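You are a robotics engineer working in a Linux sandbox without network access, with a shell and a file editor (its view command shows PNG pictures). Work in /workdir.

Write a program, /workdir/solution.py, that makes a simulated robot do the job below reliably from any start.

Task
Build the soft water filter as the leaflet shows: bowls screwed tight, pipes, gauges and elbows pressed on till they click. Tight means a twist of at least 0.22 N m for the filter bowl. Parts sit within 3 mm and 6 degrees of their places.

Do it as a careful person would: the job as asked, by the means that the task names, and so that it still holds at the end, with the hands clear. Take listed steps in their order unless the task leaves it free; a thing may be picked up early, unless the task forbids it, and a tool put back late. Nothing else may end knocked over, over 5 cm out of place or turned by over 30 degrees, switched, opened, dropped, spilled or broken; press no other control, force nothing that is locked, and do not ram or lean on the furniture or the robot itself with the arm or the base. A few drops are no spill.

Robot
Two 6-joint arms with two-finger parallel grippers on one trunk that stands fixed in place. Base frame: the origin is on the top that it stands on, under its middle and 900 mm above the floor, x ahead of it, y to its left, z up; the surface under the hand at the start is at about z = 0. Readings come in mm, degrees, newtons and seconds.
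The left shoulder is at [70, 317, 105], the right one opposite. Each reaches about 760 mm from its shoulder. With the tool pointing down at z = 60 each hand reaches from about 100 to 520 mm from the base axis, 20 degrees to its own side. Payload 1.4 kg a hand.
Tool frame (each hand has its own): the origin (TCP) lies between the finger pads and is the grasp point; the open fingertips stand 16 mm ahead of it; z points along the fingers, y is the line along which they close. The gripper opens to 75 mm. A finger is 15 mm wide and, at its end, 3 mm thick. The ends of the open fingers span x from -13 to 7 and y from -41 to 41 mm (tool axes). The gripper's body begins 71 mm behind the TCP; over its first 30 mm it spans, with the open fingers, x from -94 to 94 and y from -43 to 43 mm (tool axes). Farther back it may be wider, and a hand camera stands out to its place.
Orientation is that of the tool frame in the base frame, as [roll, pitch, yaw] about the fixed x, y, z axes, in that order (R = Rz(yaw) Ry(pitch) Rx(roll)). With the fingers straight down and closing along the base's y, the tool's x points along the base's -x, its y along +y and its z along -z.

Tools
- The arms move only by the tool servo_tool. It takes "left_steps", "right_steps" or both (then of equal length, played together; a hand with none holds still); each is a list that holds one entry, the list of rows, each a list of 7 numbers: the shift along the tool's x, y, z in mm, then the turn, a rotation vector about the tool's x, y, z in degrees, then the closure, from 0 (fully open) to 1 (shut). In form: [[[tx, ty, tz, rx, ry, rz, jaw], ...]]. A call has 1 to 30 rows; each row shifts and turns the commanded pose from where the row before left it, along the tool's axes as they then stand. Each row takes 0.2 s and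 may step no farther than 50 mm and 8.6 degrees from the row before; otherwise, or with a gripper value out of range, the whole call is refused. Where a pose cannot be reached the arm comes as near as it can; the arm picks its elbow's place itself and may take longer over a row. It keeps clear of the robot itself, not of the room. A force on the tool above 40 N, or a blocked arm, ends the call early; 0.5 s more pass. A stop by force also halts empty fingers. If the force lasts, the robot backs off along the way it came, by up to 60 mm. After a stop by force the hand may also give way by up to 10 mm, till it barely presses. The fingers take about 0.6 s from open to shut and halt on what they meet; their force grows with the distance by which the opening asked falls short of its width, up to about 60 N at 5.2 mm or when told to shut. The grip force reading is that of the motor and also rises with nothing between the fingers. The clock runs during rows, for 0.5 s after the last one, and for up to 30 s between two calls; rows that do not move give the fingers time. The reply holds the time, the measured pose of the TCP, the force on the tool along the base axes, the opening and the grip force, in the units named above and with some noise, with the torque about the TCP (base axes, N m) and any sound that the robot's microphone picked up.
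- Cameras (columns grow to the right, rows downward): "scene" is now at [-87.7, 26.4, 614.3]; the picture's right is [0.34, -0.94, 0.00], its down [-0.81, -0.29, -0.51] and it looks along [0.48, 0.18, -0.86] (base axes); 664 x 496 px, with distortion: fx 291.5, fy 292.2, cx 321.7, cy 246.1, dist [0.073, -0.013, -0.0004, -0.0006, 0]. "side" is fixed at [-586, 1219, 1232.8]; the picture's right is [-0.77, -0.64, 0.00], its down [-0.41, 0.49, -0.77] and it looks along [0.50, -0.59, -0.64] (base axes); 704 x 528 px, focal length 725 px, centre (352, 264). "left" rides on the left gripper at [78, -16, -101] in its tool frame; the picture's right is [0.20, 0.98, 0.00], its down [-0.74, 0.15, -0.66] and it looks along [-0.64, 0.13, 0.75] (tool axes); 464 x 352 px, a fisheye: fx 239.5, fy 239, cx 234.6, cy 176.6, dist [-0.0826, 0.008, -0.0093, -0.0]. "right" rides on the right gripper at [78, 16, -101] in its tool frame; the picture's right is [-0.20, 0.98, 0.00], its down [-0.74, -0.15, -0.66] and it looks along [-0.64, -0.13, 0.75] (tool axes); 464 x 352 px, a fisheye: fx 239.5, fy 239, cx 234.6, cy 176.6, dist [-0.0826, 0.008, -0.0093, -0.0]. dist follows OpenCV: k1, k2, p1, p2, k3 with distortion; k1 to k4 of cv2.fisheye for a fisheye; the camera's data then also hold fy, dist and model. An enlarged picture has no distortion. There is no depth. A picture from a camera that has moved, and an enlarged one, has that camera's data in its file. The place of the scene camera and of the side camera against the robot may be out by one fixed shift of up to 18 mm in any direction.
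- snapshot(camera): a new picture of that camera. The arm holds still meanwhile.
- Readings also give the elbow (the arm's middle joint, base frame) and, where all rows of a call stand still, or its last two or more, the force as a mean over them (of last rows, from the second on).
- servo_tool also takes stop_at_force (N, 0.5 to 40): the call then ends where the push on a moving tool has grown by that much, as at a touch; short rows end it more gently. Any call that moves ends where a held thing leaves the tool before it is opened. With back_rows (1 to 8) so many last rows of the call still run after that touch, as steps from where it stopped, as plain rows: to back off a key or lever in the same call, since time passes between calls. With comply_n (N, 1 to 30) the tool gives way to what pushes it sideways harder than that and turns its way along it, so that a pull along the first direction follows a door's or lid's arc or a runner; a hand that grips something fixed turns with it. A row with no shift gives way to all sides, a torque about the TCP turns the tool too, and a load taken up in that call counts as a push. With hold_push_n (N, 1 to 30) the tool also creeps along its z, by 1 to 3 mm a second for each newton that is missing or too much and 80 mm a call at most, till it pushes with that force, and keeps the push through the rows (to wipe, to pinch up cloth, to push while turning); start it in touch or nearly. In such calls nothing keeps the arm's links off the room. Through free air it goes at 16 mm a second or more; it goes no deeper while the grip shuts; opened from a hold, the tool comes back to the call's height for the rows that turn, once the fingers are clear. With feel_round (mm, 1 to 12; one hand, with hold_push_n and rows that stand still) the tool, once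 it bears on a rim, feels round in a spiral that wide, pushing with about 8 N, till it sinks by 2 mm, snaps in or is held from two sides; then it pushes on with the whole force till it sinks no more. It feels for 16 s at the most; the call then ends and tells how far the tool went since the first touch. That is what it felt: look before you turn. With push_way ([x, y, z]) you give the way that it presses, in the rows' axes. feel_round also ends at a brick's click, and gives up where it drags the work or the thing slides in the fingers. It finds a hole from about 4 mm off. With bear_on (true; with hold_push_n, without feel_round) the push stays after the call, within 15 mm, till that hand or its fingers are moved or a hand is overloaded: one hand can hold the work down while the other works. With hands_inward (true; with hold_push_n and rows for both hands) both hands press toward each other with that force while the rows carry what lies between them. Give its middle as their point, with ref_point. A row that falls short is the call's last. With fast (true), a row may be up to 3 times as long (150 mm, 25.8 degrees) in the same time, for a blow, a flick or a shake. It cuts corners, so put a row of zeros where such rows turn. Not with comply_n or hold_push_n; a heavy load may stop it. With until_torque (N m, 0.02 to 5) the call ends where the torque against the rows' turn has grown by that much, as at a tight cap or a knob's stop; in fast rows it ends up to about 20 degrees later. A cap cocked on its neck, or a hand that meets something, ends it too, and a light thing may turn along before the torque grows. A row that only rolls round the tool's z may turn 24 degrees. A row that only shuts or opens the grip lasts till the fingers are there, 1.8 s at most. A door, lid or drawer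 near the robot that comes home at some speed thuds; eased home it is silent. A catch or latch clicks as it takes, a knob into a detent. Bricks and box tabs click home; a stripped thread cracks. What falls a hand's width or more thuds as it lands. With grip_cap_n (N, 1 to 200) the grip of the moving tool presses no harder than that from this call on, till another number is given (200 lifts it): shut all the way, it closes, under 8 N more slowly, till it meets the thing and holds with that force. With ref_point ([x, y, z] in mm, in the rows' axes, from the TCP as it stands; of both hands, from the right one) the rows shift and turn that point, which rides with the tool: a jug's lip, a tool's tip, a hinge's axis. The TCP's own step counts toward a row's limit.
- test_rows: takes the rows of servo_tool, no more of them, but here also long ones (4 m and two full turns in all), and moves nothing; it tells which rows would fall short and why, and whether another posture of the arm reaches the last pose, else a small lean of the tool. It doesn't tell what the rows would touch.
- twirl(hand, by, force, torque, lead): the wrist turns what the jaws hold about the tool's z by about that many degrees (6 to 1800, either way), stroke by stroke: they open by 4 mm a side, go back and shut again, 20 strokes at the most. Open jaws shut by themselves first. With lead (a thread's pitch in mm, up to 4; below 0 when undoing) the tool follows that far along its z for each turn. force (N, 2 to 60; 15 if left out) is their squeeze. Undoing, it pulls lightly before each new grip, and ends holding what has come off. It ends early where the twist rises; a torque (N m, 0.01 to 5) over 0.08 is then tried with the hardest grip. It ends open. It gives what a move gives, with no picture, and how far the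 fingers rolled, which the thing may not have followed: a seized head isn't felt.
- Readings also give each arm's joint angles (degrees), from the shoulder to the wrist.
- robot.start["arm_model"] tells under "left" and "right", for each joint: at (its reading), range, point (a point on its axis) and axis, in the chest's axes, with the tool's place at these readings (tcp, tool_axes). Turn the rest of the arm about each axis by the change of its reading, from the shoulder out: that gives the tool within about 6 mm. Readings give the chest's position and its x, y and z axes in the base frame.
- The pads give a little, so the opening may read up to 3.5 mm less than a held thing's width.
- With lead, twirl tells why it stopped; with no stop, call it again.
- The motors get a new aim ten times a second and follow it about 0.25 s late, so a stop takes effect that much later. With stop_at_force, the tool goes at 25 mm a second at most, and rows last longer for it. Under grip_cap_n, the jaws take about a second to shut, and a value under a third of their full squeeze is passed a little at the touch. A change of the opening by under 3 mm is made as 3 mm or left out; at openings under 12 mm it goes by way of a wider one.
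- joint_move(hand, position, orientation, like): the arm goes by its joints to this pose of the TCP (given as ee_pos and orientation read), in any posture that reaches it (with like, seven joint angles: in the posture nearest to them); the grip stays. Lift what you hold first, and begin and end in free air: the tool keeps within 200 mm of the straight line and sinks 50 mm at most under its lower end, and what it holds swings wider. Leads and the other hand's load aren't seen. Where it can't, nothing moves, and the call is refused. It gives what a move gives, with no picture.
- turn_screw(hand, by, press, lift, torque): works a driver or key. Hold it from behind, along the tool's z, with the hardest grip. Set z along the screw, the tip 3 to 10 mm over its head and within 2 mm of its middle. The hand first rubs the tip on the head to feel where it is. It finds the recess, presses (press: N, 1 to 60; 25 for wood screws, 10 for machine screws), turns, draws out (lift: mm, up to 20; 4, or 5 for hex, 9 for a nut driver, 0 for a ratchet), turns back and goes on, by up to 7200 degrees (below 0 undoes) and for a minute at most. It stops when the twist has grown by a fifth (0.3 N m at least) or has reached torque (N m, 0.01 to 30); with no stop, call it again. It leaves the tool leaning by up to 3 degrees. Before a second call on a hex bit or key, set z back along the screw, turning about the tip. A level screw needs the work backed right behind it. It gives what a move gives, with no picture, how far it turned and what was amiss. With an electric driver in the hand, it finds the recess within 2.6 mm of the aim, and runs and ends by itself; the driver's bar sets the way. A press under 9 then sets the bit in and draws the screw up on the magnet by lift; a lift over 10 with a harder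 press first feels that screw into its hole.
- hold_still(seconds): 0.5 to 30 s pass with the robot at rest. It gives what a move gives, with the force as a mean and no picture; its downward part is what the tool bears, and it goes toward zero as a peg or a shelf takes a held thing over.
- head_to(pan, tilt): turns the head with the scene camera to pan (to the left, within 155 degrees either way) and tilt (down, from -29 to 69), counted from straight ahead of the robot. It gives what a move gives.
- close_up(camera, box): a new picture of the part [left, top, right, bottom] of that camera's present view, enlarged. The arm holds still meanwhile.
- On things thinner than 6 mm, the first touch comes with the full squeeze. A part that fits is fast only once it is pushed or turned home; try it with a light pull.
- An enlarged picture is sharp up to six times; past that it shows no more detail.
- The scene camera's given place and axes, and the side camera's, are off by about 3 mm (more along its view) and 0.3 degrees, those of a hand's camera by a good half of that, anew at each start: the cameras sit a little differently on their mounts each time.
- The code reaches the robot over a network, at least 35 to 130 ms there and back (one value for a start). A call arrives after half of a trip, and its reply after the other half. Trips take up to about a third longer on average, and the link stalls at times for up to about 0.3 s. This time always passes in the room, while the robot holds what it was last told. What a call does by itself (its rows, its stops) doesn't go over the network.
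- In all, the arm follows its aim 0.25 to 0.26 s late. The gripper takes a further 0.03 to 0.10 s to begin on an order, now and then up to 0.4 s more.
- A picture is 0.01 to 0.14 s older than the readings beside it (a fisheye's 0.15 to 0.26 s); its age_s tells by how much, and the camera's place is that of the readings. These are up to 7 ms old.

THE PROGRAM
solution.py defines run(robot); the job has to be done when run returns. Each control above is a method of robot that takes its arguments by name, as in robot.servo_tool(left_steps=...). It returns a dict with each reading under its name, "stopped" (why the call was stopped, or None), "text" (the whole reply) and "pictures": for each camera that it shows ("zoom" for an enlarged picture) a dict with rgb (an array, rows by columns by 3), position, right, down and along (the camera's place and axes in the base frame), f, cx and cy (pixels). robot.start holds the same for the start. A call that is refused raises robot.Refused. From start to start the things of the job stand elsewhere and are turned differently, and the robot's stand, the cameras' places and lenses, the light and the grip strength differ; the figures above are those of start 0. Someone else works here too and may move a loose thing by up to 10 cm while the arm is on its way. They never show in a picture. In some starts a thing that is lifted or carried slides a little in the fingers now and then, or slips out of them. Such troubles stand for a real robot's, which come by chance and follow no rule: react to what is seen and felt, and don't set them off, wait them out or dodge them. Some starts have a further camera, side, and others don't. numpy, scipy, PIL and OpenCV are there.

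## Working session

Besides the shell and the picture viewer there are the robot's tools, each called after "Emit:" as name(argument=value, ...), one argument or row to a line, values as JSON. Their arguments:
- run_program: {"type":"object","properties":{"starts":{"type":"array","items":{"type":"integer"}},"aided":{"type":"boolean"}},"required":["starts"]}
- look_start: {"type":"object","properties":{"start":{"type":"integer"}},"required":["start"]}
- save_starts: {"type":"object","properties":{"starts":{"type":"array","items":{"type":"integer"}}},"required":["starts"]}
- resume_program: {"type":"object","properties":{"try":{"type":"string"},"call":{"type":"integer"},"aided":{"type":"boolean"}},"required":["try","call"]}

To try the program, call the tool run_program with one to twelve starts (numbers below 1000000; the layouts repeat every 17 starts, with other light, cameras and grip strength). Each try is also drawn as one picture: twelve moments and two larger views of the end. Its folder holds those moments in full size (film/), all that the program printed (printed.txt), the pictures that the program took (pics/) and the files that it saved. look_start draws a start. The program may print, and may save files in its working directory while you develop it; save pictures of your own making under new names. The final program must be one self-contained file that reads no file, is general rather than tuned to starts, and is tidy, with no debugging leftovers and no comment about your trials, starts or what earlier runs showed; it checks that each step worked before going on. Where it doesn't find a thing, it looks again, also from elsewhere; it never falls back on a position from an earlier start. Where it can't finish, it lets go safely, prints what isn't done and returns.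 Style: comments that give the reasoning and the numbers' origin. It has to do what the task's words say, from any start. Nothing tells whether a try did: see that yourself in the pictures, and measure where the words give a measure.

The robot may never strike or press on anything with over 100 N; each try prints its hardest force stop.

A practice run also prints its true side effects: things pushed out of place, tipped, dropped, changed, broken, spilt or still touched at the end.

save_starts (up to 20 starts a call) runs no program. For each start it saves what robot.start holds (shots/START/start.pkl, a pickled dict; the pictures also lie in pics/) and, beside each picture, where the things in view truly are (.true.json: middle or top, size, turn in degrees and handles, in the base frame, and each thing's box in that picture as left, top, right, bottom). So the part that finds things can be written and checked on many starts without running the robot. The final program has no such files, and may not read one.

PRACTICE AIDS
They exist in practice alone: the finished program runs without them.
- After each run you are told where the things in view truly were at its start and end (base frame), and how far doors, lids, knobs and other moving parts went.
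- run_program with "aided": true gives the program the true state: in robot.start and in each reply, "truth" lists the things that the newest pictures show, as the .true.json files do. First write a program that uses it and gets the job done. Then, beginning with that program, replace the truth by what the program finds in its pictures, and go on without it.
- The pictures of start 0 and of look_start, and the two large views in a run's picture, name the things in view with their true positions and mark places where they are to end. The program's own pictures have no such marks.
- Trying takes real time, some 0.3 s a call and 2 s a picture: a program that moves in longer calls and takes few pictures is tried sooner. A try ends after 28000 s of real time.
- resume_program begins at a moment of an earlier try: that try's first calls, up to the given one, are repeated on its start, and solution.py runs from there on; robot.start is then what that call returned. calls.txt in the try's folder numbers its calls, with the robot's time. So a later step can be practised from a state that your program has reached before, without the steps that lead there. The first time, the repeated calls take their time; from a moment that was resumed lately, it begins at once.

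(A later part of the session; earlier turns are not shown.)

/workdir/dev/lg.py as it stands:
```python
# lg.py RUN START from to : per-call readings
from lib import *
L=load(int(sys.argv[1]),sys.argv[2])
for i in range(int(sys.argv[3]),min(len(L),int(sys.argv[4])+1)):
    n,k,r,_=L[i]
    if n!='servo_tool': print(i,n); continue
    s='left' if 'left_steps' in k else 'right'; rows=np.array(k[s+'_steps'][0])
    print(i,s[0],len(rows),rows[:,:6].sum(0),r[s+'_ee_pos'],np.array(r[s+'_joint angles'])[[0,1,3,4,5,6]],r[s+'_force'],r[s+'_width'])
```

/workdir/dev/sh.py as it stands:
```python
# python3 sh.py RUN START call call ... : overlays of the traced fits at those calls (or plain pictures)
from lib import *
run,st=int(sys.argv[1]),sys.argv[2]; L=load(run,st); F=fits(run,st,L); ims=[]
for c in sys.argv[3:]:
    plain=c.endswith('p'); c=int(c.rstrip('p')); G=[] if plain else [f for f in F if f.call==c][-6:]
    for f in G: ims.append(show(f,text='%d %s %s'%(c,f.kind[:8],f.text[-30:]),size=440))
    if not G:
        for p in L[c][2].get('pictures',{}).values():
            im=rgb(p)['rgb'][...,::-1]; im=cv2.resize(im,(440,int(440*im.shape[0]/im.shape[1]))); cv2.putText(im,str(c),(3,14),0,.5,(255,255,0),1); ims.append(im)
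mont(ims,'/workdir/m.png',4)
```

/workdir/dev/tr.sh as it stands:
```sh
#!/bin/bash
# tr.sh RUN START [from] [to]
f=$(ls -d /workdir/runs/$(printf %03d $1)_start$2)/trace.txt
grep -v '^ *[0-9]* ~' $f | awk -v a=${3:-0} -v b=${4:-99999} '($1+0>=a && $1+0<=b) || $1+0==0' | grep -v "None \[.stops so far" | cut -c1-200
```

Emit:
run_program(
  starts=[0,1,3,6,8,11],
)

```text
start 0: the program ran to its end; ended at 1483 s after 762 calls; force stops 0; side effects: none; picture: runs/036_start0/film.png
truly, at the start (base frame, mm): filter block middle [301.0, 186.0, 35.0], turned -89.0 degrees; sealing ring middle [312.0, -148.0, 19.0], turned -89.0 degrees; sediment cartridge middle [310.0, 487.0, 47.0], turned -89.0 degrees; sealing ring middle [313.0, -233.0, 19.0], turned -89.0 degrees; carbon cartridge middle [308.0, 572.0, 47.0], turned -89.0 degrees; sealing ring middle [413.0, -232.0, 19.0], turned -89.0 degrees; resin cartridge middle [312.0, 402.0, 47.0], turned -89.0 degrees; filter bowl middle [407.0, 403.0, 55.0], turned -89.0 degrees; filter bowl middle [405.0, 488.0, 55.0], turned -89.0 degrees; filter bowl middle [403.0, 573.0, 55.0], turned -89.0 degrees; inlet elbow middle [209.0, 562.0, 26.0], turned -89.0 degrees; outlet elbow middle [223.0, -233.0, 26.0], turned -89.0 degrees; pressure gauge middle [210.0, 485.0, 27.0], turned -89.0 degrees; link pipe middle [211.0, 407.0, 25.0], turned -89.0 degrees; pressure gauge middle [222.0, -155.0, 27.0], turned -89.0 degrees; link pipe middle [412.0, -142.0, 25.0], turned -89.0 degrees
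truly, at the end (base frame, mm): filter block middle [301.0, 187.0, 35.0], turned -89.0 degrees; sealing ring middle [331.0, 279.0, 42.0], turned -28.0 degrees; sediment cartridge middle [331.0, 277.0, 77.0], turned -119.0 degrees; sealing ring middle [334.0, 187.0, 42.0], turned -55.0 degrees; carbon cartridge middle [333.0, 187.0, 77.0], turned -119.0 degrees; sealing ring middle [333.0, 97.0, 42.0], turned -15.0 degrees; resin cartridge middle [334.0, 97.0, 77.0], turned -134.0 degrees; filter bowl middle [334.0, 97.0, 98.0], turned -134.0 degrees; filter bowl middle [333.0, 187.0, 98.0], turned -104.0 degrees; filter bowl middle [331.0, 277.0, 98.0], turned -139.0 degrees; inlet elbow middle [252.0, 333.0, 56.0], turned -89.0 degrees; outlet elbow middle [258.0, 38.0, 56.0], turned -88.0 degrees; pressure gauge middle [257.0, 88.0, 57.0], turned -88.0 degrees; link pipe middle [254.0, 230.0, 55.0], turned -89.0 degrees; pressure gauge middle [253.0, 284.0, 57.0], turned -91.0 degrees; link pipe middle [256.0, 142.0, 55.0], turned 91.0 degrees
second link pipe: dropped
second link pipe: the left arm was stopped: stopped in row 10 (left hand): the held thing left the tool; the commanded pose is now the measured one
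inlet gauge: dropped
inlet gauge: the gauge lies otherwise than planned for
inlet gauge: the gauge lies otherwise than planned for
inlet elbow: dropped
undone []
cpu 500

start 1: the program ran to its end; ended at 2573 s after 1133 calls; force stops 0; side effects: none; picture: runs/036_start1/film.png
truly, at the start (base frame, mm): filter block middle [331.0, 182.0, 35.0], turned -90.0 degrees; sealing ring middle [335.0, -153.0, 19.0], turned -90.0 degrees; sediment cartridge middle [346.0, 482.0, 47.0], turned -90.0 degrees; sealing ring middle [335.0, -238.0, 19.0], turned -90.0 degrees; carbon cartridge middle [346.0, 567.0, 47.0], turned -90.0 degrees; sealing ring middle [435.0, -238.0, 19.0], turned -90.0 degrees; resin cartridge middle [346.0, 397.0, 47.0], turned -90.0 degrees; filter bowl middle [441.0, 397.0, 55.0], turned -90.0 degrees; filter bowl middle [441.0, 482.0, 55.0], turned -90.0 degrees; filter bowl middle [441.0, 567.0, 55.0], turned -90.0 degrees; inlet elbow middle [246.0, 560.0, 26.0], turned -90.0 degrees; outlet elbow middle [245.0, -235.0, 26.0], turned -90.0 degrees; pressure gauge middle [246.0, 482.0, 27.0], turned -90.0 degrees; link pipe middle [246.0, 404.0, 25.0], turned -90.0 degrees; pressure gauge middle [245.0, -158.0, 27.0], turned -90.0 degrees; link pipe middle [435.0, -148.0, 25.0], turned -90.0 degrees
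truly, at the end (base frame, mm): filter block middle [331.0, 182.0, 35.0], turned -90.0 degrees; sealing ring middle [363.0, 93.0, 42.0], turned 12.0 degrees; sediment cartridge middle [364.0, 272.0, 77.0], turned -131.0 degrees; sealing ring middle [363.0, 273.0, 42.0], turned 0.0 degrees; carbon cartridge middle [363.0, 183.0, 77.0], turned -117.0 degrees; sealing ring middle [363.0, 182.0, 42.0], turned 41.0 degrees; resin cartridge middle [363.0, 93.0, 77.0], turned -150.0 degrees; filter bowl middle [363.0, 92.0, 98.0], turned -135.0 degrees; filter bowl middle [363.0, 182.0, 98.0], turned -120.0 degrees; filter bowl middle [364.0, 273.0, 90.0], turned -147.0 degrees; inlet elbow middle [286.0, 330.0, 56.0], turned -91.0 degrees; outlet elbow middle [285.0, 35.0, 56.0], turned -90.0 degrees; pressure gauge middle [116.0, 307.0, 16.0], turned -168.0 degrees; link pipe middle [322.0, 360.0, 18.0], turned 1.0 degrees; pressure gauge middle [246.0, -157.0, 27.0], turned -90.0 degrees; link pipe middle [285.0, 139.0, 55.0], turned -90.0 degrees
sediment sealing ring: dropped
carbon sealing ring: dropped
carbon sealing ring: the ring lies otherwise than planned for
resin sealing ring: dropped
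carbon cartridge: dropped
sediment cartridge: dropped
sediment cartridge: the sediment cartridge lies otherwise than planned for
sediment bowl: dropped
first link pipe: dropped
first link pipe: the link pipe has fallen over and cannot be stood up
first link pipe: the link pipe has fallen over and cannot be stood up
first link pipe: the link pipe has fallen over and cannot be stood up
first link pipe: the link pipe has fallen over and cannot be stood up
first link pipe: the link pipe has fallen over and cannot be stood up
first link pipe: the link pipe has fallen over and cannot be stood up
inlet gauge: dropped
inlet gauge: the right arm was stopped: out of reach
inlet gauge: the right arm was stopped: out of reach
inlet gauge: the right arm was stopped: out of reach
inlet gauge: the right arm was stopped: out of reach
inlet gauge: the right arm was stopped: out of reach
inlet gauge: the right arm was stopped: out of reach
the right arm was stopped: out of reach
the right arm was stopped: out of reach
the right arm was stopped: out of reach
outlet gauge: the right arm was stopped: out of reach
outlet gauge: the right arm was stopped: out of reach
outlet gauge: the right arm was stopped: out of reach
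outlet gauge: the right arm was stopped: out of reach
outlet gauge: the right arm was stopped: out of reach
outlet gauge: the right arm was stopped: out of reach
outlet gauge: the right arm was stopped: out of reach
the right arm was stopped: out of reach
the right arm was stopped: out of reach
the right arm was stopped: out of reach
inlet elbow: the left arm was stopped: stopped in row 8 (left hand): the held thing left the tool; the commanded pose is now the measured one
inlet elbow: dropped
inlet elbow: the left hand does not get to its place
inlet elbow: the left hand does not get to its place
inlet elbow: the left hand does not get to its place
outlet elbow: the right hand does not get to its place
outlet elbow: the right hand does not get to its place
outlet elbow: the right hand does not get to its place
outlet elbow: dropped
outlet elbow: the outlet elbow lies otherwise than planned for
undone ['first link pipe', 'inlet gauge', 'outlet gauge']
cpu 931

start 3: the program ran to its end; ended at 1297 s after 684 calls; force stops 0; side effects: none; picture: runs/036_start3/film.png
truly, at the start (base frame, mm): filter block middle [335.0, 180.0, 35.0], turned -90.0 degrees; sealing ring middle [340.0, -155.0, 19.0], turned -90.0 degrees; sediment cartridge middle [350.0, 480.0, 47.0], turned -90.0 degrees; sealing ring middle [340.0, -240.0, 19.0], turned -90.0 degrees; carbon cartridge middle [350.0, 565.0, 47.0], turned -90.0 degrees; sealing ring middle [440.0, -240.0, 19.0], turned -90.0 degrees; resin cartridge middle [350.0, 395.0, 47.0], turned -90.0 degrees; filter bowl middle [445.0, 395.0, 55.0], turned -90.0 degrees; filter bowl middle [445.0, 480.0, 55.0], turned -90.0 degrees; filter bowl middle [445.0, 565.0, 55.0], turned -90.0 degrees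; inlet elbow middle [250.0, 558.0, 26.0], turned -90.0 degrees; outlet elbow middle [250.0, -238.0, 26.0], turned -90.0 degrees; pressure gauge middle [250.0, 480.0, 27.0], turned -90.0 degrees; link pipe middle [250.0, 402.0, 25.0], turned -90.0 degrees; pressure gauge middle [250.0, -160.0, 27.0], turned -90.0 degrees; link pipe middle [440.0, -150.0, 25.0], turned -90.0 degrees
truly, at the end (base frame, mm): filter block middle [335.0, 180.0, 35.0], turned -90.0 degrees; sealing ring middle [367.0, 270.0, 42.0], turned -10.0 degrees; sediment cartridge middle [367.0, 270.0, 77.0], turned -121.0 degrees; sealing ring middle [368.0, 180.0, 42.0], turned -43.0 degrees; carbon cartridge middle [367.0, 180.0, 77.0], turned -120.0 degrees; sealing ring middle [366.0, 90.0, 42.0], turned -15.0 degrees; resin cartridge middle [366.0, 90.0, 77.0], turned -136.0 degrees; filter bowl middle [367.0, 180.0, 98.0], turned -120.0 degrees; filter bowl middle [367.0, 90.0, 98.0], turned -120.0 degrees; filter bowl middle [367.0, 270.0, 98.0], turned -150.0 degrees; inlet elbow middle [289.0, 328.0, 56.0], turned -90.0 degrees; outlet elbow middle [281.0, -177.0, 17.0], turned -117.0 degrees; pressure gauge middle [289.0, 82.0, 57.0], turned -90.0 degrees; link pipe middle [289.0, 224.0, 55.0], turned -90.0 degrees; pressure gauge middle [289.0, 278.0, 57.0], turned -90.0 degrees; link pipe middle [289.0, 136.0, 55.0], turned -90.0 degrees
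outlet elbow: dropped
outlet elbow: the outlet elbow lies otherwise than planned for
outlet elbow: the block is not where it was
outlet elbow: the block is not where it was
outlet elbow: the block is not where it was
outlet elbow: the block is not where it was
outlet elbow: the block is not where it was
undone ['outlet elbow']
cpu 402

start 6: the program ran to its end; ended at 1517 s after 750 calls; force stops 0; side effects: none; picture: runs/036_start6/film.png
truly, at the start (base frame, mm): filter block middle [335.0, 180.0, 35.0], turned -90.0 degrees; sealing ring middle [340.0, -155.0, 19.0], turned -90.0 degrees; sediment cartridge middle [350.0, 480.0, 47.0], turned -90.0 degrees; sealing ring middle [340.0, -240.0, 19.0], turned -90.0 degrees; carbon cartridge middle [350.0, 565.0, 47.0], turned -90.0 degrees; sealing ring middle [440.0, -240.0, 19.0], turned -90.0 degrees; resin cartridge middle [350.0, 395.0, 47.0], turned -90.0 degrees; filter bowl middle [445.0, 395.0, 55.0], turned -90.0 degrees; filter bowl middle [445.0, 480.0, 55.0], turned -90.0 degrees; filter bowl middle [445.0, 565.0, 55.0], turned -90.0 degrees; inlet elbow middle [250.0, 558.0, 26.0], turned -90.0 degrees; outlet elbow middle [250.0, -238.0, 26.0], turned -90.0 degrees; pressure gauge middle [250.0, 480.0, 27.0], turned -90.0 degrees; link pipe middle [250.0, 402.0, 25.0], turned -90.0 degrees; pressure gauge middle [250.0, -160.0, 27.0], turned -90.0 degrees; link pipe middle [440.0, -150.0, 25.0], turned -90.0 degrees
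truly, at the end (base frame, mm): filter block middle [335.0, 180.0, 35.0], turned -90.0 degrees; sealing ring middle [367.0, 272.0, 42.0], turned -30.0 degrees; sediment cartridge middle [367.0, 271.0, 77.0], turned -116.0 degrees; sealing ring middle [366.0, 180.0, 42.0], turned -40.0 degrees; carbon cartridge middle [366.0, 180.0, 77.0], turned -120.0 degrees; sealing ring middle [368.0, 91.0, 42.0], turned -79.0 degrees; resin cartridge middle [367.0, 90.0, 77.0], turned -133.0 degrees; filter bowl middle [367.0, 90.0, 98.0], turned -120.0 degrees; filter bowl middle [367.0, 180.0, 98.0], turned -120.0 degrees; filter bowl middle [367.0, 270.0, 98.0], turned -135.0 degrees; inlet elbow middle [289.0, 328.0, 56.0], turned -89.0 degrees; outlet elbow middle [289.0, 33.0, 56.0], turned -90.0 degrees; pressure gauge middle [289.0, 278.0, 57.0], turned -90.0 degrees; link pipe middle [289.0, 224.0, 55.0], turned -90.0 degrees; pressure gauge middle [359.0, 431.0, 24.0], turned 159.0 degrees; link pipe middle [289.0, 136.0, 55.0], turned -90.0 degrees
resin sealing ring: dropped
resin cartridge: dropped
sediment cartridge: dropped
inlet gauge: dropped
inlet gauge: the gauge lies otherwise than planned for
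inlet gauge: no hand can take the gauge to its seat
outlet gauge: no hand can take the gauge to its seat
outlet gauge: no hand can take the gauge to its seat
outlet gauge: no hand can take the gauge to its seat
outlet gauge: no hand can take the gauge to its seat
outlet gauge: no hand can take the gauge to its seat
outlet gauge: no hand can take the gauge to its seat
outlet gauge: no hand can take the gauge to its seat
undone ['outlet gauge']
cpu 577

start 8: the program ran to its end; ended at 2123 s after 907 calls; force stops 0; side effects: none; picture: runs/036_start8/film.png
truly, at the start (base frame, mm): filter block middle [307.0, 188.0, 35.0], turned -90.0 degrees; sealing ring middle [312.0, -147.0, 19.0], turned -90.0 degrees; sediment cartridge middle [322.0, 488.0, 47.0], turned -90.0 degrees; sealing ring middle [312.0, -232.0, 19.0], turned -90.0 degrees; carbon cartridge middle [322.0, 573.0, 47.0], turned -90.0 degrees; sealing ring middle [412.0, -232.0, 19.0], turned -90.0 degrees; resin cartridge middle [322.0, 403.0, 47.0], turned -90.0 degrees; filter bowl middle [417.0, 403.0, 55.0], turned -90.0 degrees; filter bowl middle [417.0, 488.0, 55.0], turned -90.0 degrees; filter bowl middle [417.0, 573.0, 55.0], turned -90.0 degrees; inlet elbow middle [222.0, 565.0, 26.0], turned -90.0 degrees; outlet elbow middle [222.0, -230.0, 26.0], turned -90.0 degrees; pressure gauge middle [222.0, 488.0, 27.0], turned -90.0 degrees; link pipe middle [222.0, 410.0, 25.0], turned -90.0 degrees; pressure gauge middle [222.0, -152.0, 27.0], turned -90.0 degrees; link pipe middle [412.0, -142.0, 25.0], turned -90.0 degrees
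truly, at the end (base frame, mm): filter block middle [307.0, 188.0, 35.0], turned -90.0 degrees; sealing ring middle [310.0, -108.0, 12.0], turned -92.0 degrees; sediment cartridge middle [339.0, 278.0, 77.0], turned -135.0 degrees; sealing ring middle [339.0, 188.0, 42.0], turned -78.0 degrees; carbon cartridge middle [368.0, 601.0, 27.0], turned -53.0 degrees; sealing ring middle [339.0, 97.0, 42.0], turned -19.0 degrees; resin cartridge middle [339.0, 98.0, 77.0], turned -84.0 degrees; filter bowl middle [339.0, 98.0, 98.0], turned -135.0 degrees; filter bowl middle [339.0, 188.0, 98.0], turned -120.0 degrees; filter bowl middle [339.0, 278.0, 98.0], turned 120.0 degrees; inlet elbow middle [261.0, 336.0, 56.0], turned -90.0 degrees; outlet elbow middle [261.0, 41.0, 56.0], turned -90.0 degrees; pressure gauge middle [261.0, 286.0, 57.0], turned -90.0 degrees; link pipe middle [165.0, 287.0, 15.0], turned -88.0 degrees; pressure gauge middle [261.0, 90.0, 57.0], turned -90.0 degrees; link pipe middle [261.0, 144.0, 55.0], turned -90.0 degrees
sediment sealing ring: dropped
sediment sealing ring: no hand can take the ring to its seat
sediment sealing ring: no hand can take the ring to its seat
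sediment sealing ring: no hand can take the ring to its seat
sediment sealing ring: no hand can take the ring to its seat
sediment sealing ring: no hand can take the ring to its seat
sediment sealing ring: no hand can take the ring to its seat
resin cartridge: the left arm was stopped: stopped in row 5 (left hand): the held thing left the tool; the commanded pose is now the measured one
resin cartridge: dropped
carbon cartridge: dropped
carbon cartridge: the carbon cartridge has fallen over and cannot be stood up
carbon cartridge: the carbon cartridge has fallen over and cannot be stood up
carbon cartridge: the carbon cartridge has fallen over and cannot be stood up
carbon cartridge: the carbon cartridge has fallen over and cannot be stood up
carbon cartridge: the carbon cartridge has fallen over and cannot be stood up
carbon cartridge: the carbon cartridge has fallen over and cannot be stood up
sediment bowl: the left arm was stopped: stopped in row 11 (left hand): the held thing left the tool; the commanded pose is now the measured one
sediment bowl: dropped
first link pipe: dropped
first link pipe: the right arm was stopped: out of reach
first link pipe: the right hand does not get to its place
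first link pipe: the right hand does not get to its place
first link pipe: the link pipe has fallen over and cannot be stood up
first link pipe: the link pipe has fallen over and cannot be stood up
first link pipe: the link pipe has fallen over and cannot be stood up
inlet gauge: dropped
inlet gauge: the gauge lies otherwise than planned for
outlet gauge: dropped
outlet gauge: the gauge lies otherwise than planned for
outlet gauge: the gauge lies otherwise than planned for
undone ['sediment sealing ring', 'carbon cartridge', 'first link pipe']
cpu 821

start 11: the program ran to its end; ended at 1805 s after 858 calls; force stops 0; side effects: none; picture: runs/036_start11/film.png
truly, at the start (base frame, mm): filter block middle [335.0, 180.0, 35.0], turned -90.0 degrees; sealing ring middle [340.0, -155.0, 19.0], turned -90.0 degrees; sediment cartridge middle [350.0, 480.0, 47.0], turned -90.0 degrees; sealing ring middle [340.0, -240.0, 19.0], turned -90.0 degrees; carbon cartridge middle [350.0, 565.0, 47.0], turned -90.0 degrees; sealing ring middle [440.0, -240.0, 19.0], turned -90.0 degrees; resin cartridge middle [350.0, 395.0, 47.0], turned -90.0 degrees; filter bowl middle [445.0, 395.0, 55.0], turned -90.0 degrees; filter bowl middle [445.0, 480.0, 55.0], turned -90.0 degrees; filter bowl middle [445.0, 565.0, 55.0], turned -90.0 degrees; inlet elbow middle [250.0, 558.0, 26.0], turned -90.0 degrees; outlet elbow middle [250.0, -238.0, 26.0], turned -90.0 degrees; pressure gauge middle [250.0, 480.0, 27.0], turned -90.0 degrees; link pipe middle [250.0, 402.0, 25.0], turned -90.0 degrees; pressure gauge middle [250.0, -160.0, 27.0], turned -90.0 degrees; link pipe middle [440.0, -150.0, 25.0], turned -90.0 degrees
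truly, at the end (base frame, mm): filter block middle [335.0, 180.0, 35.0], turned -90.0 degrees; sealing ring middle [368.0, 90.0, 42.0], turned -89.0 degrees; sediment cartridge middle [367.0, 270.0, 77.0], turned -135.0 degrees; sealing ring middle [367.0, 271.0, 42.0], turned -3.0 degrees; carbon cartridge middle [367.0, 180.0, 77.0], turned -105.0 degrees; sealing ring middle [367.0, 179.0, 42.0], turned -45.0 degrees; resin cartridge middle [366.0, 90.0, 77.0], turned -150.0 degrees; filter bowl middle [367.0, 90.0, 98.0], turned -119.0 degrees; filter bowl middle [367.0, 180.0, 98.0], turned -120.0 degrees; filter bowl middle [367.0, 270.0, 98.0], turned -135.0 degrees; inlet elbow middle [289.0, 327.0, 56.0], turned -90.0 degrees; outlet elbow middle [289.0, 32.0, 56.0], turned -90.0 degrees; pressure gauge middle [289.0, 278.0, 57.0], turned -92.0 degrees; link pipe middle [289.0, 224.0, 55.0], turned -90.0 degrees; pressure gauge middle [364.0, 431.0, 24.0], turned 159.0 degrees; link pipe middle [289.0, 136.0, 55.0], turned -90.0 degrees
sediment sealing ring: dropped
resin sealing ring: dropped
carbon cartridge: dropped
inlet gauge: dropped
inlet gauge: the gauge lies otherwise than planned for
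inlet gauge: no hand can take the gauge to its seat
outlet gauge: no hand can take the gauge to its seat
outlet gauge: no hand can take the gauge to its seat
outlet gauge: no hand can take the gauge to its seat
outlet gauge: no hand can take the gauge to its seat
outlet gauge: no hand can take the gauge to its seat
outlet gauge: no hand can take the gauge to its seat
outlet gauge: no hand can take the gauge to its seat
inlet elbow: dropped
inlet elbow: the inlet elbow lies otherwise than planned for
undone ['outlet gauge']
cpu 692
```

```bash
cd /workdir/dev; ./tr.sh 36 1 | grep -A22 "DROPPED gauge" | cut -c1-330 | head -40; grep -m3 "out of reach\|short by" ../runs/036_start1/trace.txt | cut -c1-700; echo; ./tr.sh 36 3 | grep -A48 "DROPPED outlet" | cut -c1-170
```

```text
 640  DROPPED gauge
 640  # inlet gauge: dropped
 641    gripped 0.00 43.5
 715    found gauge [117.6 302.1  18.3] 90 -258.1 90.0 0.64
 715  SEAT free spot right [121.4 284.5  18.3] pitch 48 yaw -258.1 -240.1 cost 2.1 2.4 1.8
 716    route top 395.2 gap -0.32 needed 15
 718     ! servo_tool None ['right hand out of reach, approached as far as the arm can: row 17 (row 17: the arm would meet the other arm; short by 17.0 mm and 2.0 degrees)']
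 718  # inlet gauge: the right arm was stopped: out of reach
 720     ! servo_tool None ["right hand out of reach, approached as far as the arm can: row 5 (row 5: the arm can't take that pose from this posture; short by 10.0 mm and 0.0 degrees)"]
 720  # inlet gauge: the right arm was stopped: out of reach
 722  SEAT free spot right [121.4 284.5  18.3] pitch 48 yaw -258.1 -240.1 cost 2.1 2.4 1.8
 723     ! servo_tool None ['right hand out of reach, approached as far as the arm can: row 20 (row 20: the arm would meet the other arm; short by 6.0 mm and 1.0 degrees)']
 724     ! servo_tool None ['right hand out of reach, approached as far as the arm can: row 1 (row 1: the arm would meet the other arm; short by 19.0 mm and 2.0 degrees)']
 724  # inlet gauge: the right arm was stopped: out of reach
 726  SEAT free spot right [121.4 284.5  18.3] pitch 48 yaw -258.1 -240.1 cost 2.1 2.4 1.8
 727     ! servo_tool None ["right hand out of reach, approached as far as the arm can: row 21 (row 21: the arm would meet the robot's body; short by 9.0 mm and 2.0 degrees)"]
 727  # inlet gauge: the right arm was stopped: out of reach
 729     ! servo_tool None ['right hand out of reach, approached as far as the arm can: row 13 (row 13: joint 1 at its end (1 is at the shoulder); short by 18.0 mm and 2.0 degrees)']
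 729  # inlet gauge: the right arm was stopped: out of reach
 731     ! servo_tool None ['right hand out of reach, approached as far as the arm can: row 2 (row 2: joint 1 at its end (1 is at the shoulder); short by 5.0 mm and 0.0 degrees)']
 731  SEAT free spot right [121.4 284.5  18.3] pitch 48 yaw -258.1 -240.1 cost 2.1 2.4 1.8
 732     ! servo_tool None ['right hand out of reach, approached as far as the arm can: row 29 (row 29: the arm would meet the other arm; short by 28.0 mm and 2.0 degrees)', 'the left forearm leant on
 732  # inlet gauge: the right arm was stopped: out of reach
 718     ! servo_tool None ['right hand out of reach, approached as far as the arm can: row 17 (row 17: the arm would meet the other arm; short by 17.0 mm and 2.0 degrees)']
 718  # inlet gauge: the right arm was stopped: out of reach
 720     ! servo_tool None ["right hand out of reach, approached as far as the arm can: row 5 (row 5: the arm can't take that pose from this posture; short by 10.0 mm and 0.0 degrees)"]

 554  DROPPED outlet elbow
 554  # outlet elbow: dropped
 555    gripped 0.00 44.4
 562    found outlet elbow [ 283.  -165.8   14.9] -90 -213.8 87.3 0.82
 562  SEAT free spot right [ 268.9 -156.3   14.1] pitch -26 yaw -33.8 40.0 cost 2.3 4.3 0.00
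 565    inspect outlet elbow [-5.   2.2  1.3 -1.4  3.4  1.6] [ 263.9 -154.1   15.4] s0.97 c0.97 v1.00 q0.95 n122
 565  # outlet elbow: the outlet elbow lies otherwise than planned for
 567  SEAT free spot right [ 264.7 -154.2   15.4] pitch -26 yaw -32.4 45.1 cost 2.3 3.4 0.00
 570    inspect outlet elbow [-0.1  0.4 -0.1  1.8 -1.4 -0.1] [ 264.5 -153.8   15.4] s0.94 c0.98 v1.00 q0.92 n117
 572    inspect outlet elbow [ 0.1 -0.1  0.3  2.  -1.6 -0.2] [ 264.7 -154.    15.7] s0.98 c0.89 v1.00 q0.91 n123
 574    gripped 32.0 57.8
 575    slid? outlet elbow [ 0.1 -0.4 -0.2 -0.8 -0.6 -0.3] s0.93 c0.85 v0.70 q0.83 n82 0.90
 575    held outlet elbow [ 0.  -0.4  0.1 -0.5 -0.1 -0.2] [23.6  7.6 23.7] s0.90 c0.85 v0.70 q0.80 n79
 579    held outlet elbow [-0.6  0.1  0.5  0.3  1.3  0.5] [23.4  8.1 23.1] s0.98 c0.50 v0.70 q0.64 n85
 580    block right [-0.6  0.2 -0.2 -0.1  0.   0. ] s0.53 c0.72 v0.15 q0.13 n31
 580    block right [-0.6  0.3 -0.2 -0.1  0.   0. ] s0.53 c0.72 v0.15 q0.13 n31
 580    block right [-0.6  0.3 -0.1 -0.1 -0.   0. ] s0.52 c0.72 v0.15 q0.13 n30
 580    block right [-0.6  0.4 -0.2 -0.1 -0.1  0. ] s0.53 c0.72 v0.15 q0.13 n31
 580  # outlet elbow: the block is not where it was
 581    gripped 32.0 57.8
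 592  SEAT free spot right [ 264.4 -154.    16.5] pitch -26 yaw -32.6 45.2 cost 2.3 3.3 0.00
 595    inspect outlet elbow [ 0.5 -0.8 -1.2  2.2 -2.   0.9] [ 265.  -154.8   15.3] s0.96 c0.98 v1.00 q0.94 n120
 597    inspect outlet elbow [-0.  -0.3  0.2  1.7 -1.1  0.1] [ 264.8 -155.1   15.7] s0.95 c0.91 v1.00 q0.89 n119
 599    gripped 32.2 58.4
 600    held outlet elbow [-1.4 -1.1  0.3 -0.4  0.1 -0.3] [23.1  7.5 23.4] s0.94 c0.85 v0.70 q0.84 n83
 604    held outlet elbow [-0.7  0.1  0.6  0.2  1.3  0.5] [22.9  8.1 22.7] s0.98 c0.49 v0.72 q0.63 n88
 605    block right [-0.8  0.3 -0.3 -0.1  0.1  0. ] s0.67 c0.75 v0.15 q0.17 n39
 605    block right [-0.8  0.2 -0.2 -0.1  0.1  0.1] s0.67 c0.75 v0.15 q0.17 n39
 605    block right [-0.9  0.2 -0.1 -0.1  0.1  0.1] s0.66 c0.75 v0.15 q0.16 n38
 605    block right [-0.6  0.6 -0.3 -0.1  0.   0.1] s0.66 c0.75 v0.15 q0.16 n38
 605  # outlet elbow: the block is not where it was
 606    gripped 32.2 58.0
 615  SEAT free spot right [ 264.6 -155.1   16.5] pitch -26 yaw -31.7 45.1 cost 2.3 3.1 0.00
 618    inspect outlet elbow [ 0.2 -0.9 -1.4  2.4 -2.1  0.8] [ 264.8 -156.    15.1] s0.95 c0.98 v1.00 q0.94 n119
 620    inspect outlet elbow [-0.1 -0.1  0.1  1.3 -0.9  0. ] [ 264.6 -156.1   15.5] s0.96 c0.91 v1.00 q0.90 n120
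 622    gripped 32.2 58.2
 623    held outlet elbow [-0.5  0.2  0.3 -0.3  0.1 -0.5] [22.8  7.6 23.7] s0.94 c0.84 v0.71 q0.84 n84
 627    held outlet elbow [-0.7  0.   0.5  0.2  1.4  0.6] [22.7  8.1 23. ] s0.99 c0.50 v0.71 q0.64 n88
 628    block right [-0.6  0.3  0.  -0.1 -0.   0. ] s0.57 c0.73 v0.15 q0.14 n33
 628    block right [-0.6  0.4  0.1 -0.1 -0.   0. ] s0.59 c0.73 v0.15 q0.15 n34
 628    block right [-0.6  0.5  0.2 -0.2 -0.1  0. ] s0.57 c0.73 v0.15 q0.14 n33
 628    block right [-0.5  0.9  0.1 -0.2 -0.2 -0. ] s0.57 c0.73 v0.15 q0.14 n33
 628  # outlet elbow: the block is not where it was
 629    gripped 32.2 58.4
 638  SEAT free spot right [ 264.  -155.5   16. ] pitch -26 yaw -30.6 45.1 cost 2.3 3.1 0.00
 641    inspect outlet elbow [ 0.4 -0.7 -0.7  2.2 -1.4  1. ] [ 264.4 -156.2   15.3] s0.98 c0.97 v1.00 q0.96 n123
 643    inspect outlet elbow [-0.2  0.1  0.2  1.8 -1.3  0. ] [ 264.2 -156.1   15.6] s0.95 c0.90 v1.00 q0.88 n119
 645    gripped 32.2 57.8
 646    held outlet elbow [-0.8 -0.9  0.  -0.4  0.   0. ] [22.9  7.6 23.7] s0.96 c0.84 v0.71 q0.85 n85
```

```bash
cd /workdir/dev; ./tr.sh 36 6 | grep -A26 "DROPPED gauge" | cut -c1-170; echo; ./tr.sh 36 8 | grep -A8 "DROPPED ring" | cut -c1-170; python3 sh.py 36 3 $(./tr.sh 36 3 | grep "block is not" | head -2 | awk '{print $1}')
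```

```text
 526  DROPPED gauge
 526  # inlet gauge: dropped
 527    gripped 0.00 43.9
 560    found gauge [234.9  -1.8  29.5] 180 -2.2 166.0 0.60
 560  SEAT free spot left [233.    2.1  46.9] pitch -38 yaw -182.2 17.7 cost 4.0 2.6 0.02
 564    block left [ 1.4 -1.8  1.5 -0.2 -0.2  0. ] s0.98 c0.87 v0.23 q0.42 n107
 565    inspect gauge [ 1.  -1.4 -0.1 12.8  6.3 -0.1] [233.9   0.6  46.9] s1.00 c1.00 v1.00 q1.00 n103
 565  # inlet gauge: the gauge lies otherwise than planned for
 567  SEAT free spot left [233.9   0.7  46.9] pitch 48 yaw -1.6 -270.0 cost 2.1 2.9 0.80
 571    block left [-0.1  0.6 -0.1  0.2  0.   0.1] s0.80 c0.86 v0.39 q0.57 n127
 572    inspect gauge [ 0.7  0.4 -0.7 -0.3 -0.  -0. ] [234.6   1.1  46.2] s0.95 c0.92 v1.00 q0.89 n106
 574    inspect gauge [-0.5 -0.2 -0.4  0.  -0.1 -0. ] [234.    0.8  45.9] s0.98 c0.85 v1.00 q0.88 n111
 576    gripped 32.2 58.3
 577    slid? gauge [ 3.2  0.7 -0.  -0.   1.6  0.1] s0.80 c0.89 v0.71 q0.74 n63 0.83
 577    held gauge [2.8 0.6 0.  0.1 1.1 0. ] [-21.9   0.7  -4.1] s0.83 c0.91 v0.70 q0.78 n65
 581    slid? gauge [ 0.7 -0.9  3.   1.3 -0.2 -0.2] s0.96 c0.59 v0.72 q0.69 n77 0.81
 581    held gauge [ 0.7 -0.9  3.   1.3 -0.2 -0.2] [-19.7  -0.   -6.3] s0.96 c0.59 v0.72 q0.69 n77
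 582    block left [-0.8 -3.3  0.7 -0.4  0.3 -0.1] s1.00 c0.83 v0.15 q0.26 n76
 586  # inlet gauge: no hand can take the gauge to its seat
 588  SEAT inlet gauge left [246.2 486.6  10.4] pitch 38 yaw 60.0 60.0 cost 1.1 0.42 1.7
 591    inspect gauge [ 0.1 -0.1  0.7  0.1  0.1  0. ] [246.2 486.5  11.1] s0.95 c0.90 v1.00 q0.89 n148
 593    inspect gauge [-0.8  0.6  0.6  0.1  0.1  0. ] [245.3 486.8  11.3] s0.93 c0.92 v1.00 q0.88 n147
 597    gripped 32.6 57.8
 598    held gauge [ 1.5  1.   0.   1.  -0.1 -0. ] [18.3  0.3 34.1] s0.95 c0.77 v0.82 q0.79 n125
 601    held gauge [ 0.  -0.1 -0.  -0.  -0.   0. ] [18.4  0.2 34.2] s0.95 c0.77 v0.82 q0.80 n126
 602    block left [ 0.4 -0.  -0.1  0.1 -0.1 -0.1] s0.98 c0.85 v0.23 q0.40 n105
 602    offset [-1.5 -1.  17.3]

  54  DROPPED ring
  54  # sediment sealing ring: dropped
  55    gripped 0.00 2.9
  62    found ring [ 311.2 -104.1   17.7] 0 -224.2 1.7 0.74
  62  # sediment sealing ring: no hand can take the ring to its seat
  64  # sediment sealing ring: no hand can take the ring to its seat
  66  # sediment sealing ring: no hand can take the ring to its seat
  68  # sediment sealing ring: no hand can take the ring to its seat
  70  # sediment sealing ring: no hand can take the ring to its seat
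```

```bash
cd /workdir/dev; grep -h "leant" ../runs/036*/trace.txt | cut -c1-420; grep -v "^ *[0-9]* ~" ../runs/036_start1/trace.txt | awk '$1>=732 && $1<=800' | cut -c1-210 | head -40; python3 lg.py 36 1 715 724 | cut -c1-200; ./tr.sh 36 8 | grep -A14 "DROPPED link" | cut -c1-250; cat t32.py
```

```text
 732     ! servo_tool None ['right hand out of reach, approached as far as the arm can: row 29 (row 29: the arm would meet the other arm; short by 28.0 mm and 2.0 degrees)', 'the left forearm leant on something, up to 4 N']
 732     ! servo_tool None ['right hand out of reach, approached as far as the arm can: row 29 (row 29: the arm would meet the other arm; short by 28.0 mm and 2.0 degrees)', 'the left forearm leant on something
 732  # inlet gauge: the right arm was stopped: out of reach
 735     ! servo_tool None ["right hand out of reach, approached as far as the arm can: row 27 (row 27: the arm can't take that pose from this posture; short by 12.0 mm and 3.0 degrees)"]
 735  # the right arm was stopped: out of reach
 739     ! servo_tool None ['right hand out of reach, approached as far as the arm can: row 2 (row 2: joint 5 at its end (1 is at the shoulder); short by 21.0 mm and 4.0 degrees)']
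 739  # the right arm was stopped: out of reach
 741     ! servo_tool None ['right hand out of reach, approached as far as the arm can: row 28 (row 28: joint 2 at its end (1 is at the shoulder); short by 10.0 mm and 2.0 degrees)']
 741  # the right arm was stopped: out of reach
 741    checkpoint failed inlet gauge 741
 741    checkpoint outlet gauge 741
 741  SEAT outlet gauge right [ 246.5 -160.9    9.7] pitch 38 yaw 44.9 44.9 cost 1.1 0.37 0.05
 742     ! servo_tool None ['right hand out of reach, approached as far as the arm can: row 5 (row 5: joint 2 at its end (1 is at the shoulder); short by 4.0 mm and 0.0 degrees)']
 743     ! servo_tool None ['right hand out of reach, approached as far as the arm can: row 2 (row 2: joint 2 at its end (1 is at the shoulder); short by 5.0 mm and 3.0 degrees)']
 745     ! servo_tool None ['right hand out of reach, approached as far as the arm can: row 20 (row 20: joint 4 at its end (1 is at the shoulder); short by 14.0 mm and 1.0 degrees)']
 745  # outlet gauge: the right arm was stopped: out of reach
 748     ! servo_tool None ['right hand out of reach, approached as far as the arm can: row 7 (row 7: joint 2 at its end (1 is at the shoulder); short by 15.0 mm and 2.0 degrees)']
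 748  # outlet gauge: the right arm was stopped: out of reach
 750     ! servo_tool None ['right hand out of reach, approached as far as the arm can: row 11 (row 11: joint 2, 4 at its end (1 is at the shoulder); short by 9.0 mm and 3.0 degrees)']
 750  # outlet gauge: the right arm was stopped: out of reach
 752     ! servo_tool None ['right hand out of reach, approached as far as the arm can: row 1 (row 1: joint 2, 4 at its end (1 is at the shoulder); short by 4.0 mm and 1.0 degrees)']
 752  SEAT outlet gauge right [ 246.5 -160.9    9.7] pitch 38 yaw 44.9 44.9 cost 1.1 0.37 0.05
 754     ! servo_tool None ['right hand out of reach, approached as far as the arm can: row 11 (row 11: joint 2 at its end (1 is at the shoulder); short by 6.0 mm and 2.0 degrees)']
 755     ! servo_tool None ["right hand out of reach, approached as far as the arm can: row 26 (row 26: the arm can't take that pose from this posture; short by 12.0 mm and 6.0 degrees)"]
 755  # outlet gauge: the right arm was stopped: out of reach
 757     ! servo_tool None ['right hand out of reach, approached as far as the arm can: row 9 (row 9: joint 4 at its end (1 is at the shoulder); short by 8.0 mm and 2.0 degrees)']
 757  # outlet gauge: the right arm was stopped: out of reach
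 759     ! servo_tool None ['right hand out of reach, approached as far as the arm can: row 6 (row 6: joint 4 at its end (1 is at the shoulder); short by 3.0 mm and 0.0 degrees)']
 760  SEAT outlet gauge right [ 246.5 -160.9    9.7] pitch 38 yaw 44.9 44.9 cost 1.1 0.37 0.05
 764     ! servo_tool None ['right hand out of reach, approached as far as the arm can: row 13 (row 13: joint 4, 6 at its end (1 is at the shoulder); short by 6.0 mm and 5.0 degrees)']
 765     ! servo_tool None ['right hand out of reach, approached as far as the arm can: row 1 (row 1: joint 4, 6 at its end (1 is at the shoulder); short by 29.0 mm and 5.0 degrees)']
 765  # outlet gauge: the right arm was stopped: out of reach
 767     ! servo_tool None ['right hand out of reach, approached as far as the arm can: row 5 (row 5: joint 4, 6 at its end (1 is at the shoulder); short by 3.0 mm and 0.0 degrees)']
 768  SEAT outlet gauge right [ 246.5 -160.9    9.7] pitch 38 yaw 44.9 44.9 cost 1.1 0.37 0.05
 769     ! servo_tool None ["right hand out of reach, approached as far as the arm can: row 20 (row 20: the arm can't take that pose from this posture; short by 4.0 mm and 1.0 degrees)"]
 770     ! servo_tool None ["right hand out of reach, approached as far as the arm can: row 8 (row 8: the arm can't take that pose from this posture; short by 6.0 mm and 2.0 degrees)"]
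 771     ! servo_tool None ['right hand out of reach, approached as far as the arm can: row 2 (row 2: joint 6 at its end (1 is at the shoulder); short by 4.0 mm and 1.0 degrees)']
 773     ! servo_tool None ['right hand out of reach, approached as far as the arm can: row 13 (row 13: joint 1 at its end (1 is at the shoulder); short by 18.0 mm and 5.0 degrees)']
 773  # outlet gauge: the right arm was stopped: out of reach
 775     ! servo_tool None ['right hand out of reach, approached as far as the arm can: row 22 (row 22: joint 4 at its end (1 is at the shoulder); short by 9.0 mm and 2.0 degrees)']
 775  # the right arm was stopped: out of reach
715 close_up
716 l 11 [-79.3 107.3 -13.5   0.7  -3.4   4.6] [245.0, 431.4, 199.3] [-36.8  -8.9  94.7  82.   88.9   3. ] [-0.6, -1.3, -0.9] 13.0
717 r 30 [ -82.5  177.1 -212.1  -57.4  -55.6  -26.3] [207.4, -229.3, 399.4] [ 23.8 -41.6  81.6  71.6  87.8  -1.6] [-0.2, 1.5, 1.8] 61.9
718 r 30 [ 46.8 252.8 491.2 -66.8   7.3 -25.6] [131.4, 201.5, 413.7] [79.3 16.1 48.1 41.2 80.8 -4.3] [0.9, 1.3, 2.3] 61.9
719 r 4 [0. 0. 0. 0. 0. 0.] [131.0, 201.7, 413.4] [79.2 16.1 48.1 41.2 80.4 -4.3] [-1.2, -1.2, -0.9] 74.9
720 r 16 [-180.6  -26.  -204.3    7.9  -14.5    4.3] [133.7, 163.7, 484.5] [78.  22.7 19.4 58.2 80.7 -3.3] [-1.4, 0.2, -1.5] 74.9
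721 r 4 [0. 0. 0. 0. 0. 0.] [133.8, 163.7, 484.5] [78.  22.7 19.4 58.1 80.7 -3.3] [0.0, -0.9, -0.2] 74.9
722 r 7 [-65.3  -6.6 -54.6   2.6 -11.1   0.5] [140.7, 128.1, 540.2] [76.1 19.5 15.  56.7 81.2 -1.1] [-0.2, -0.4, 0.5] 74.9
723 r 30 [343.4  53.4 140.6 -13.6  22.    2.3] [115.4, 258.3, 494.6] [79.4 18.1 56.3  1.1 72.6 -2.1] [0.7, 2.2, 2.3] 74.9
724 r 13 [88.   0.6 65.3 -1.1 12.8 -0.2] [115.2, 257.2, 494.1] [79.4 17.8 56.8  1.  72.7 -2.1] [0.6, 0.8, 2.4] 74.9
 489  DROPPED link pipe
 489  # first link pipe: dropped
 490    gripped 0.00 40.6
 538    found link pipe [167.3 293.7  24.2] 90 3.2 62.3 0.67
 538  SEAT free spot right [153.2 292.7  16.8] pitch 36 yaw -266.8 -29.9 cost 0.92 2.9 3.5
 543    block right [-1.3  0.7  0.4  0.   0.   0.1] s0.96 c0.96 v0.41 q0.76 n174
 544    inspect link pipe [-0.1  0.7 -0.9 -0.1  0.3  0.5] [153.1 293.4  15.9] s0.96 c0.73 v1.00 q0.78 n149
 547    inspect link pipe [ 0.1  0.3  0.5  0.2 -0.1 -0.2] [153.2 293.7  16.5] s0.95 c0.73 v1.00 q0.77 n140
 548     ! servo_tool None ['right hand out of reach, approached as far as the arm can: row 1 (row 1: the arm would meet the other arm; short by 8.0 mm and 1.0 degrees)']
 548  # first link pipe: the right arm was stopped: out of reach
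 550  SEAT free spot right [153.2 293.6  16.3] pitch 36 yaw -266.5 -29.9 cost 0.92 3.3 3.5
 554    block right [-0.8  0.6  1.   0.1  0.   0.1] s0.99 c0.97 v0.39 q0.76 n178
 555    other? [-1.   9.9 -6.8  2.2 -0.1  0.1] s0.77 c0.79 v1.00 q0.66 n131 0.87
 555    inspect link pipe [-0.3 -0.3 -0.3 -0.2  0.3  0.2] [152.9 293.3  16. ] s0.87 c0.66 v1.00 q0.66 n144
 563  # first link pipe: the right hand does not get to its place
from lib import *
class Rb: pass
def ck(run,st,tag):
    R=Rb(); R.start=load(run,st)[0][2]; return restore(R,'%03d_start%d'%(run,st),tag)
def why(S,tool,g,lift=12):
    arm=S.arm; gap=S.gap(hand_solids(tool,g.width+14)); j=arm.solve(tool)
    if j is None: return 'gap%.0f noik'%gap
    a=arm.solve(raised(tool,lift),j)
    return 'gap%.0f room%.0f foot%.1f/%s oh%.0f'%(gap,arm.room(j),arm.foot_gap(j),'%.1f'%arm.foot_gap(a) if a is not None else None,S.overhang(hand_solids(tool,g.width+14)))
if __name__=='__main__':
  for st in (34,47):
    B=ck(26,st,'first link pipe'); b=B.bench; arm=b.arms[0]; seat=b.seats[9]
    part=max(b.loose('link pipe'),key=lambda p:p.frame[1,3]); S=Space(b,arm,part); print(st,part.frame[:3,3],arm.errors[:15])
    for g in [Grip(11,8,0,p,50) for p in (-22,-15,-8,0,8,15,22,30,38)]:
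        print(g.pitch,[why(S,spun(part.frame,s)@g.frame,g) for s in (0,180)],'|',[why(S,spun(b.place_of(seat),s)@g.frame,g) for s in (0,180)])
    for g in [Grip(11,8,90,p,18) for p in (-15,0,15,30)]:
        print('across',g.pitch,[why(S,spun(part.frame,s)@g.frame,g) for s in (0,180)],'|',[why(S,spun(b.place_of(seat),s)@g.frame,g) for s in (0,180)])
```

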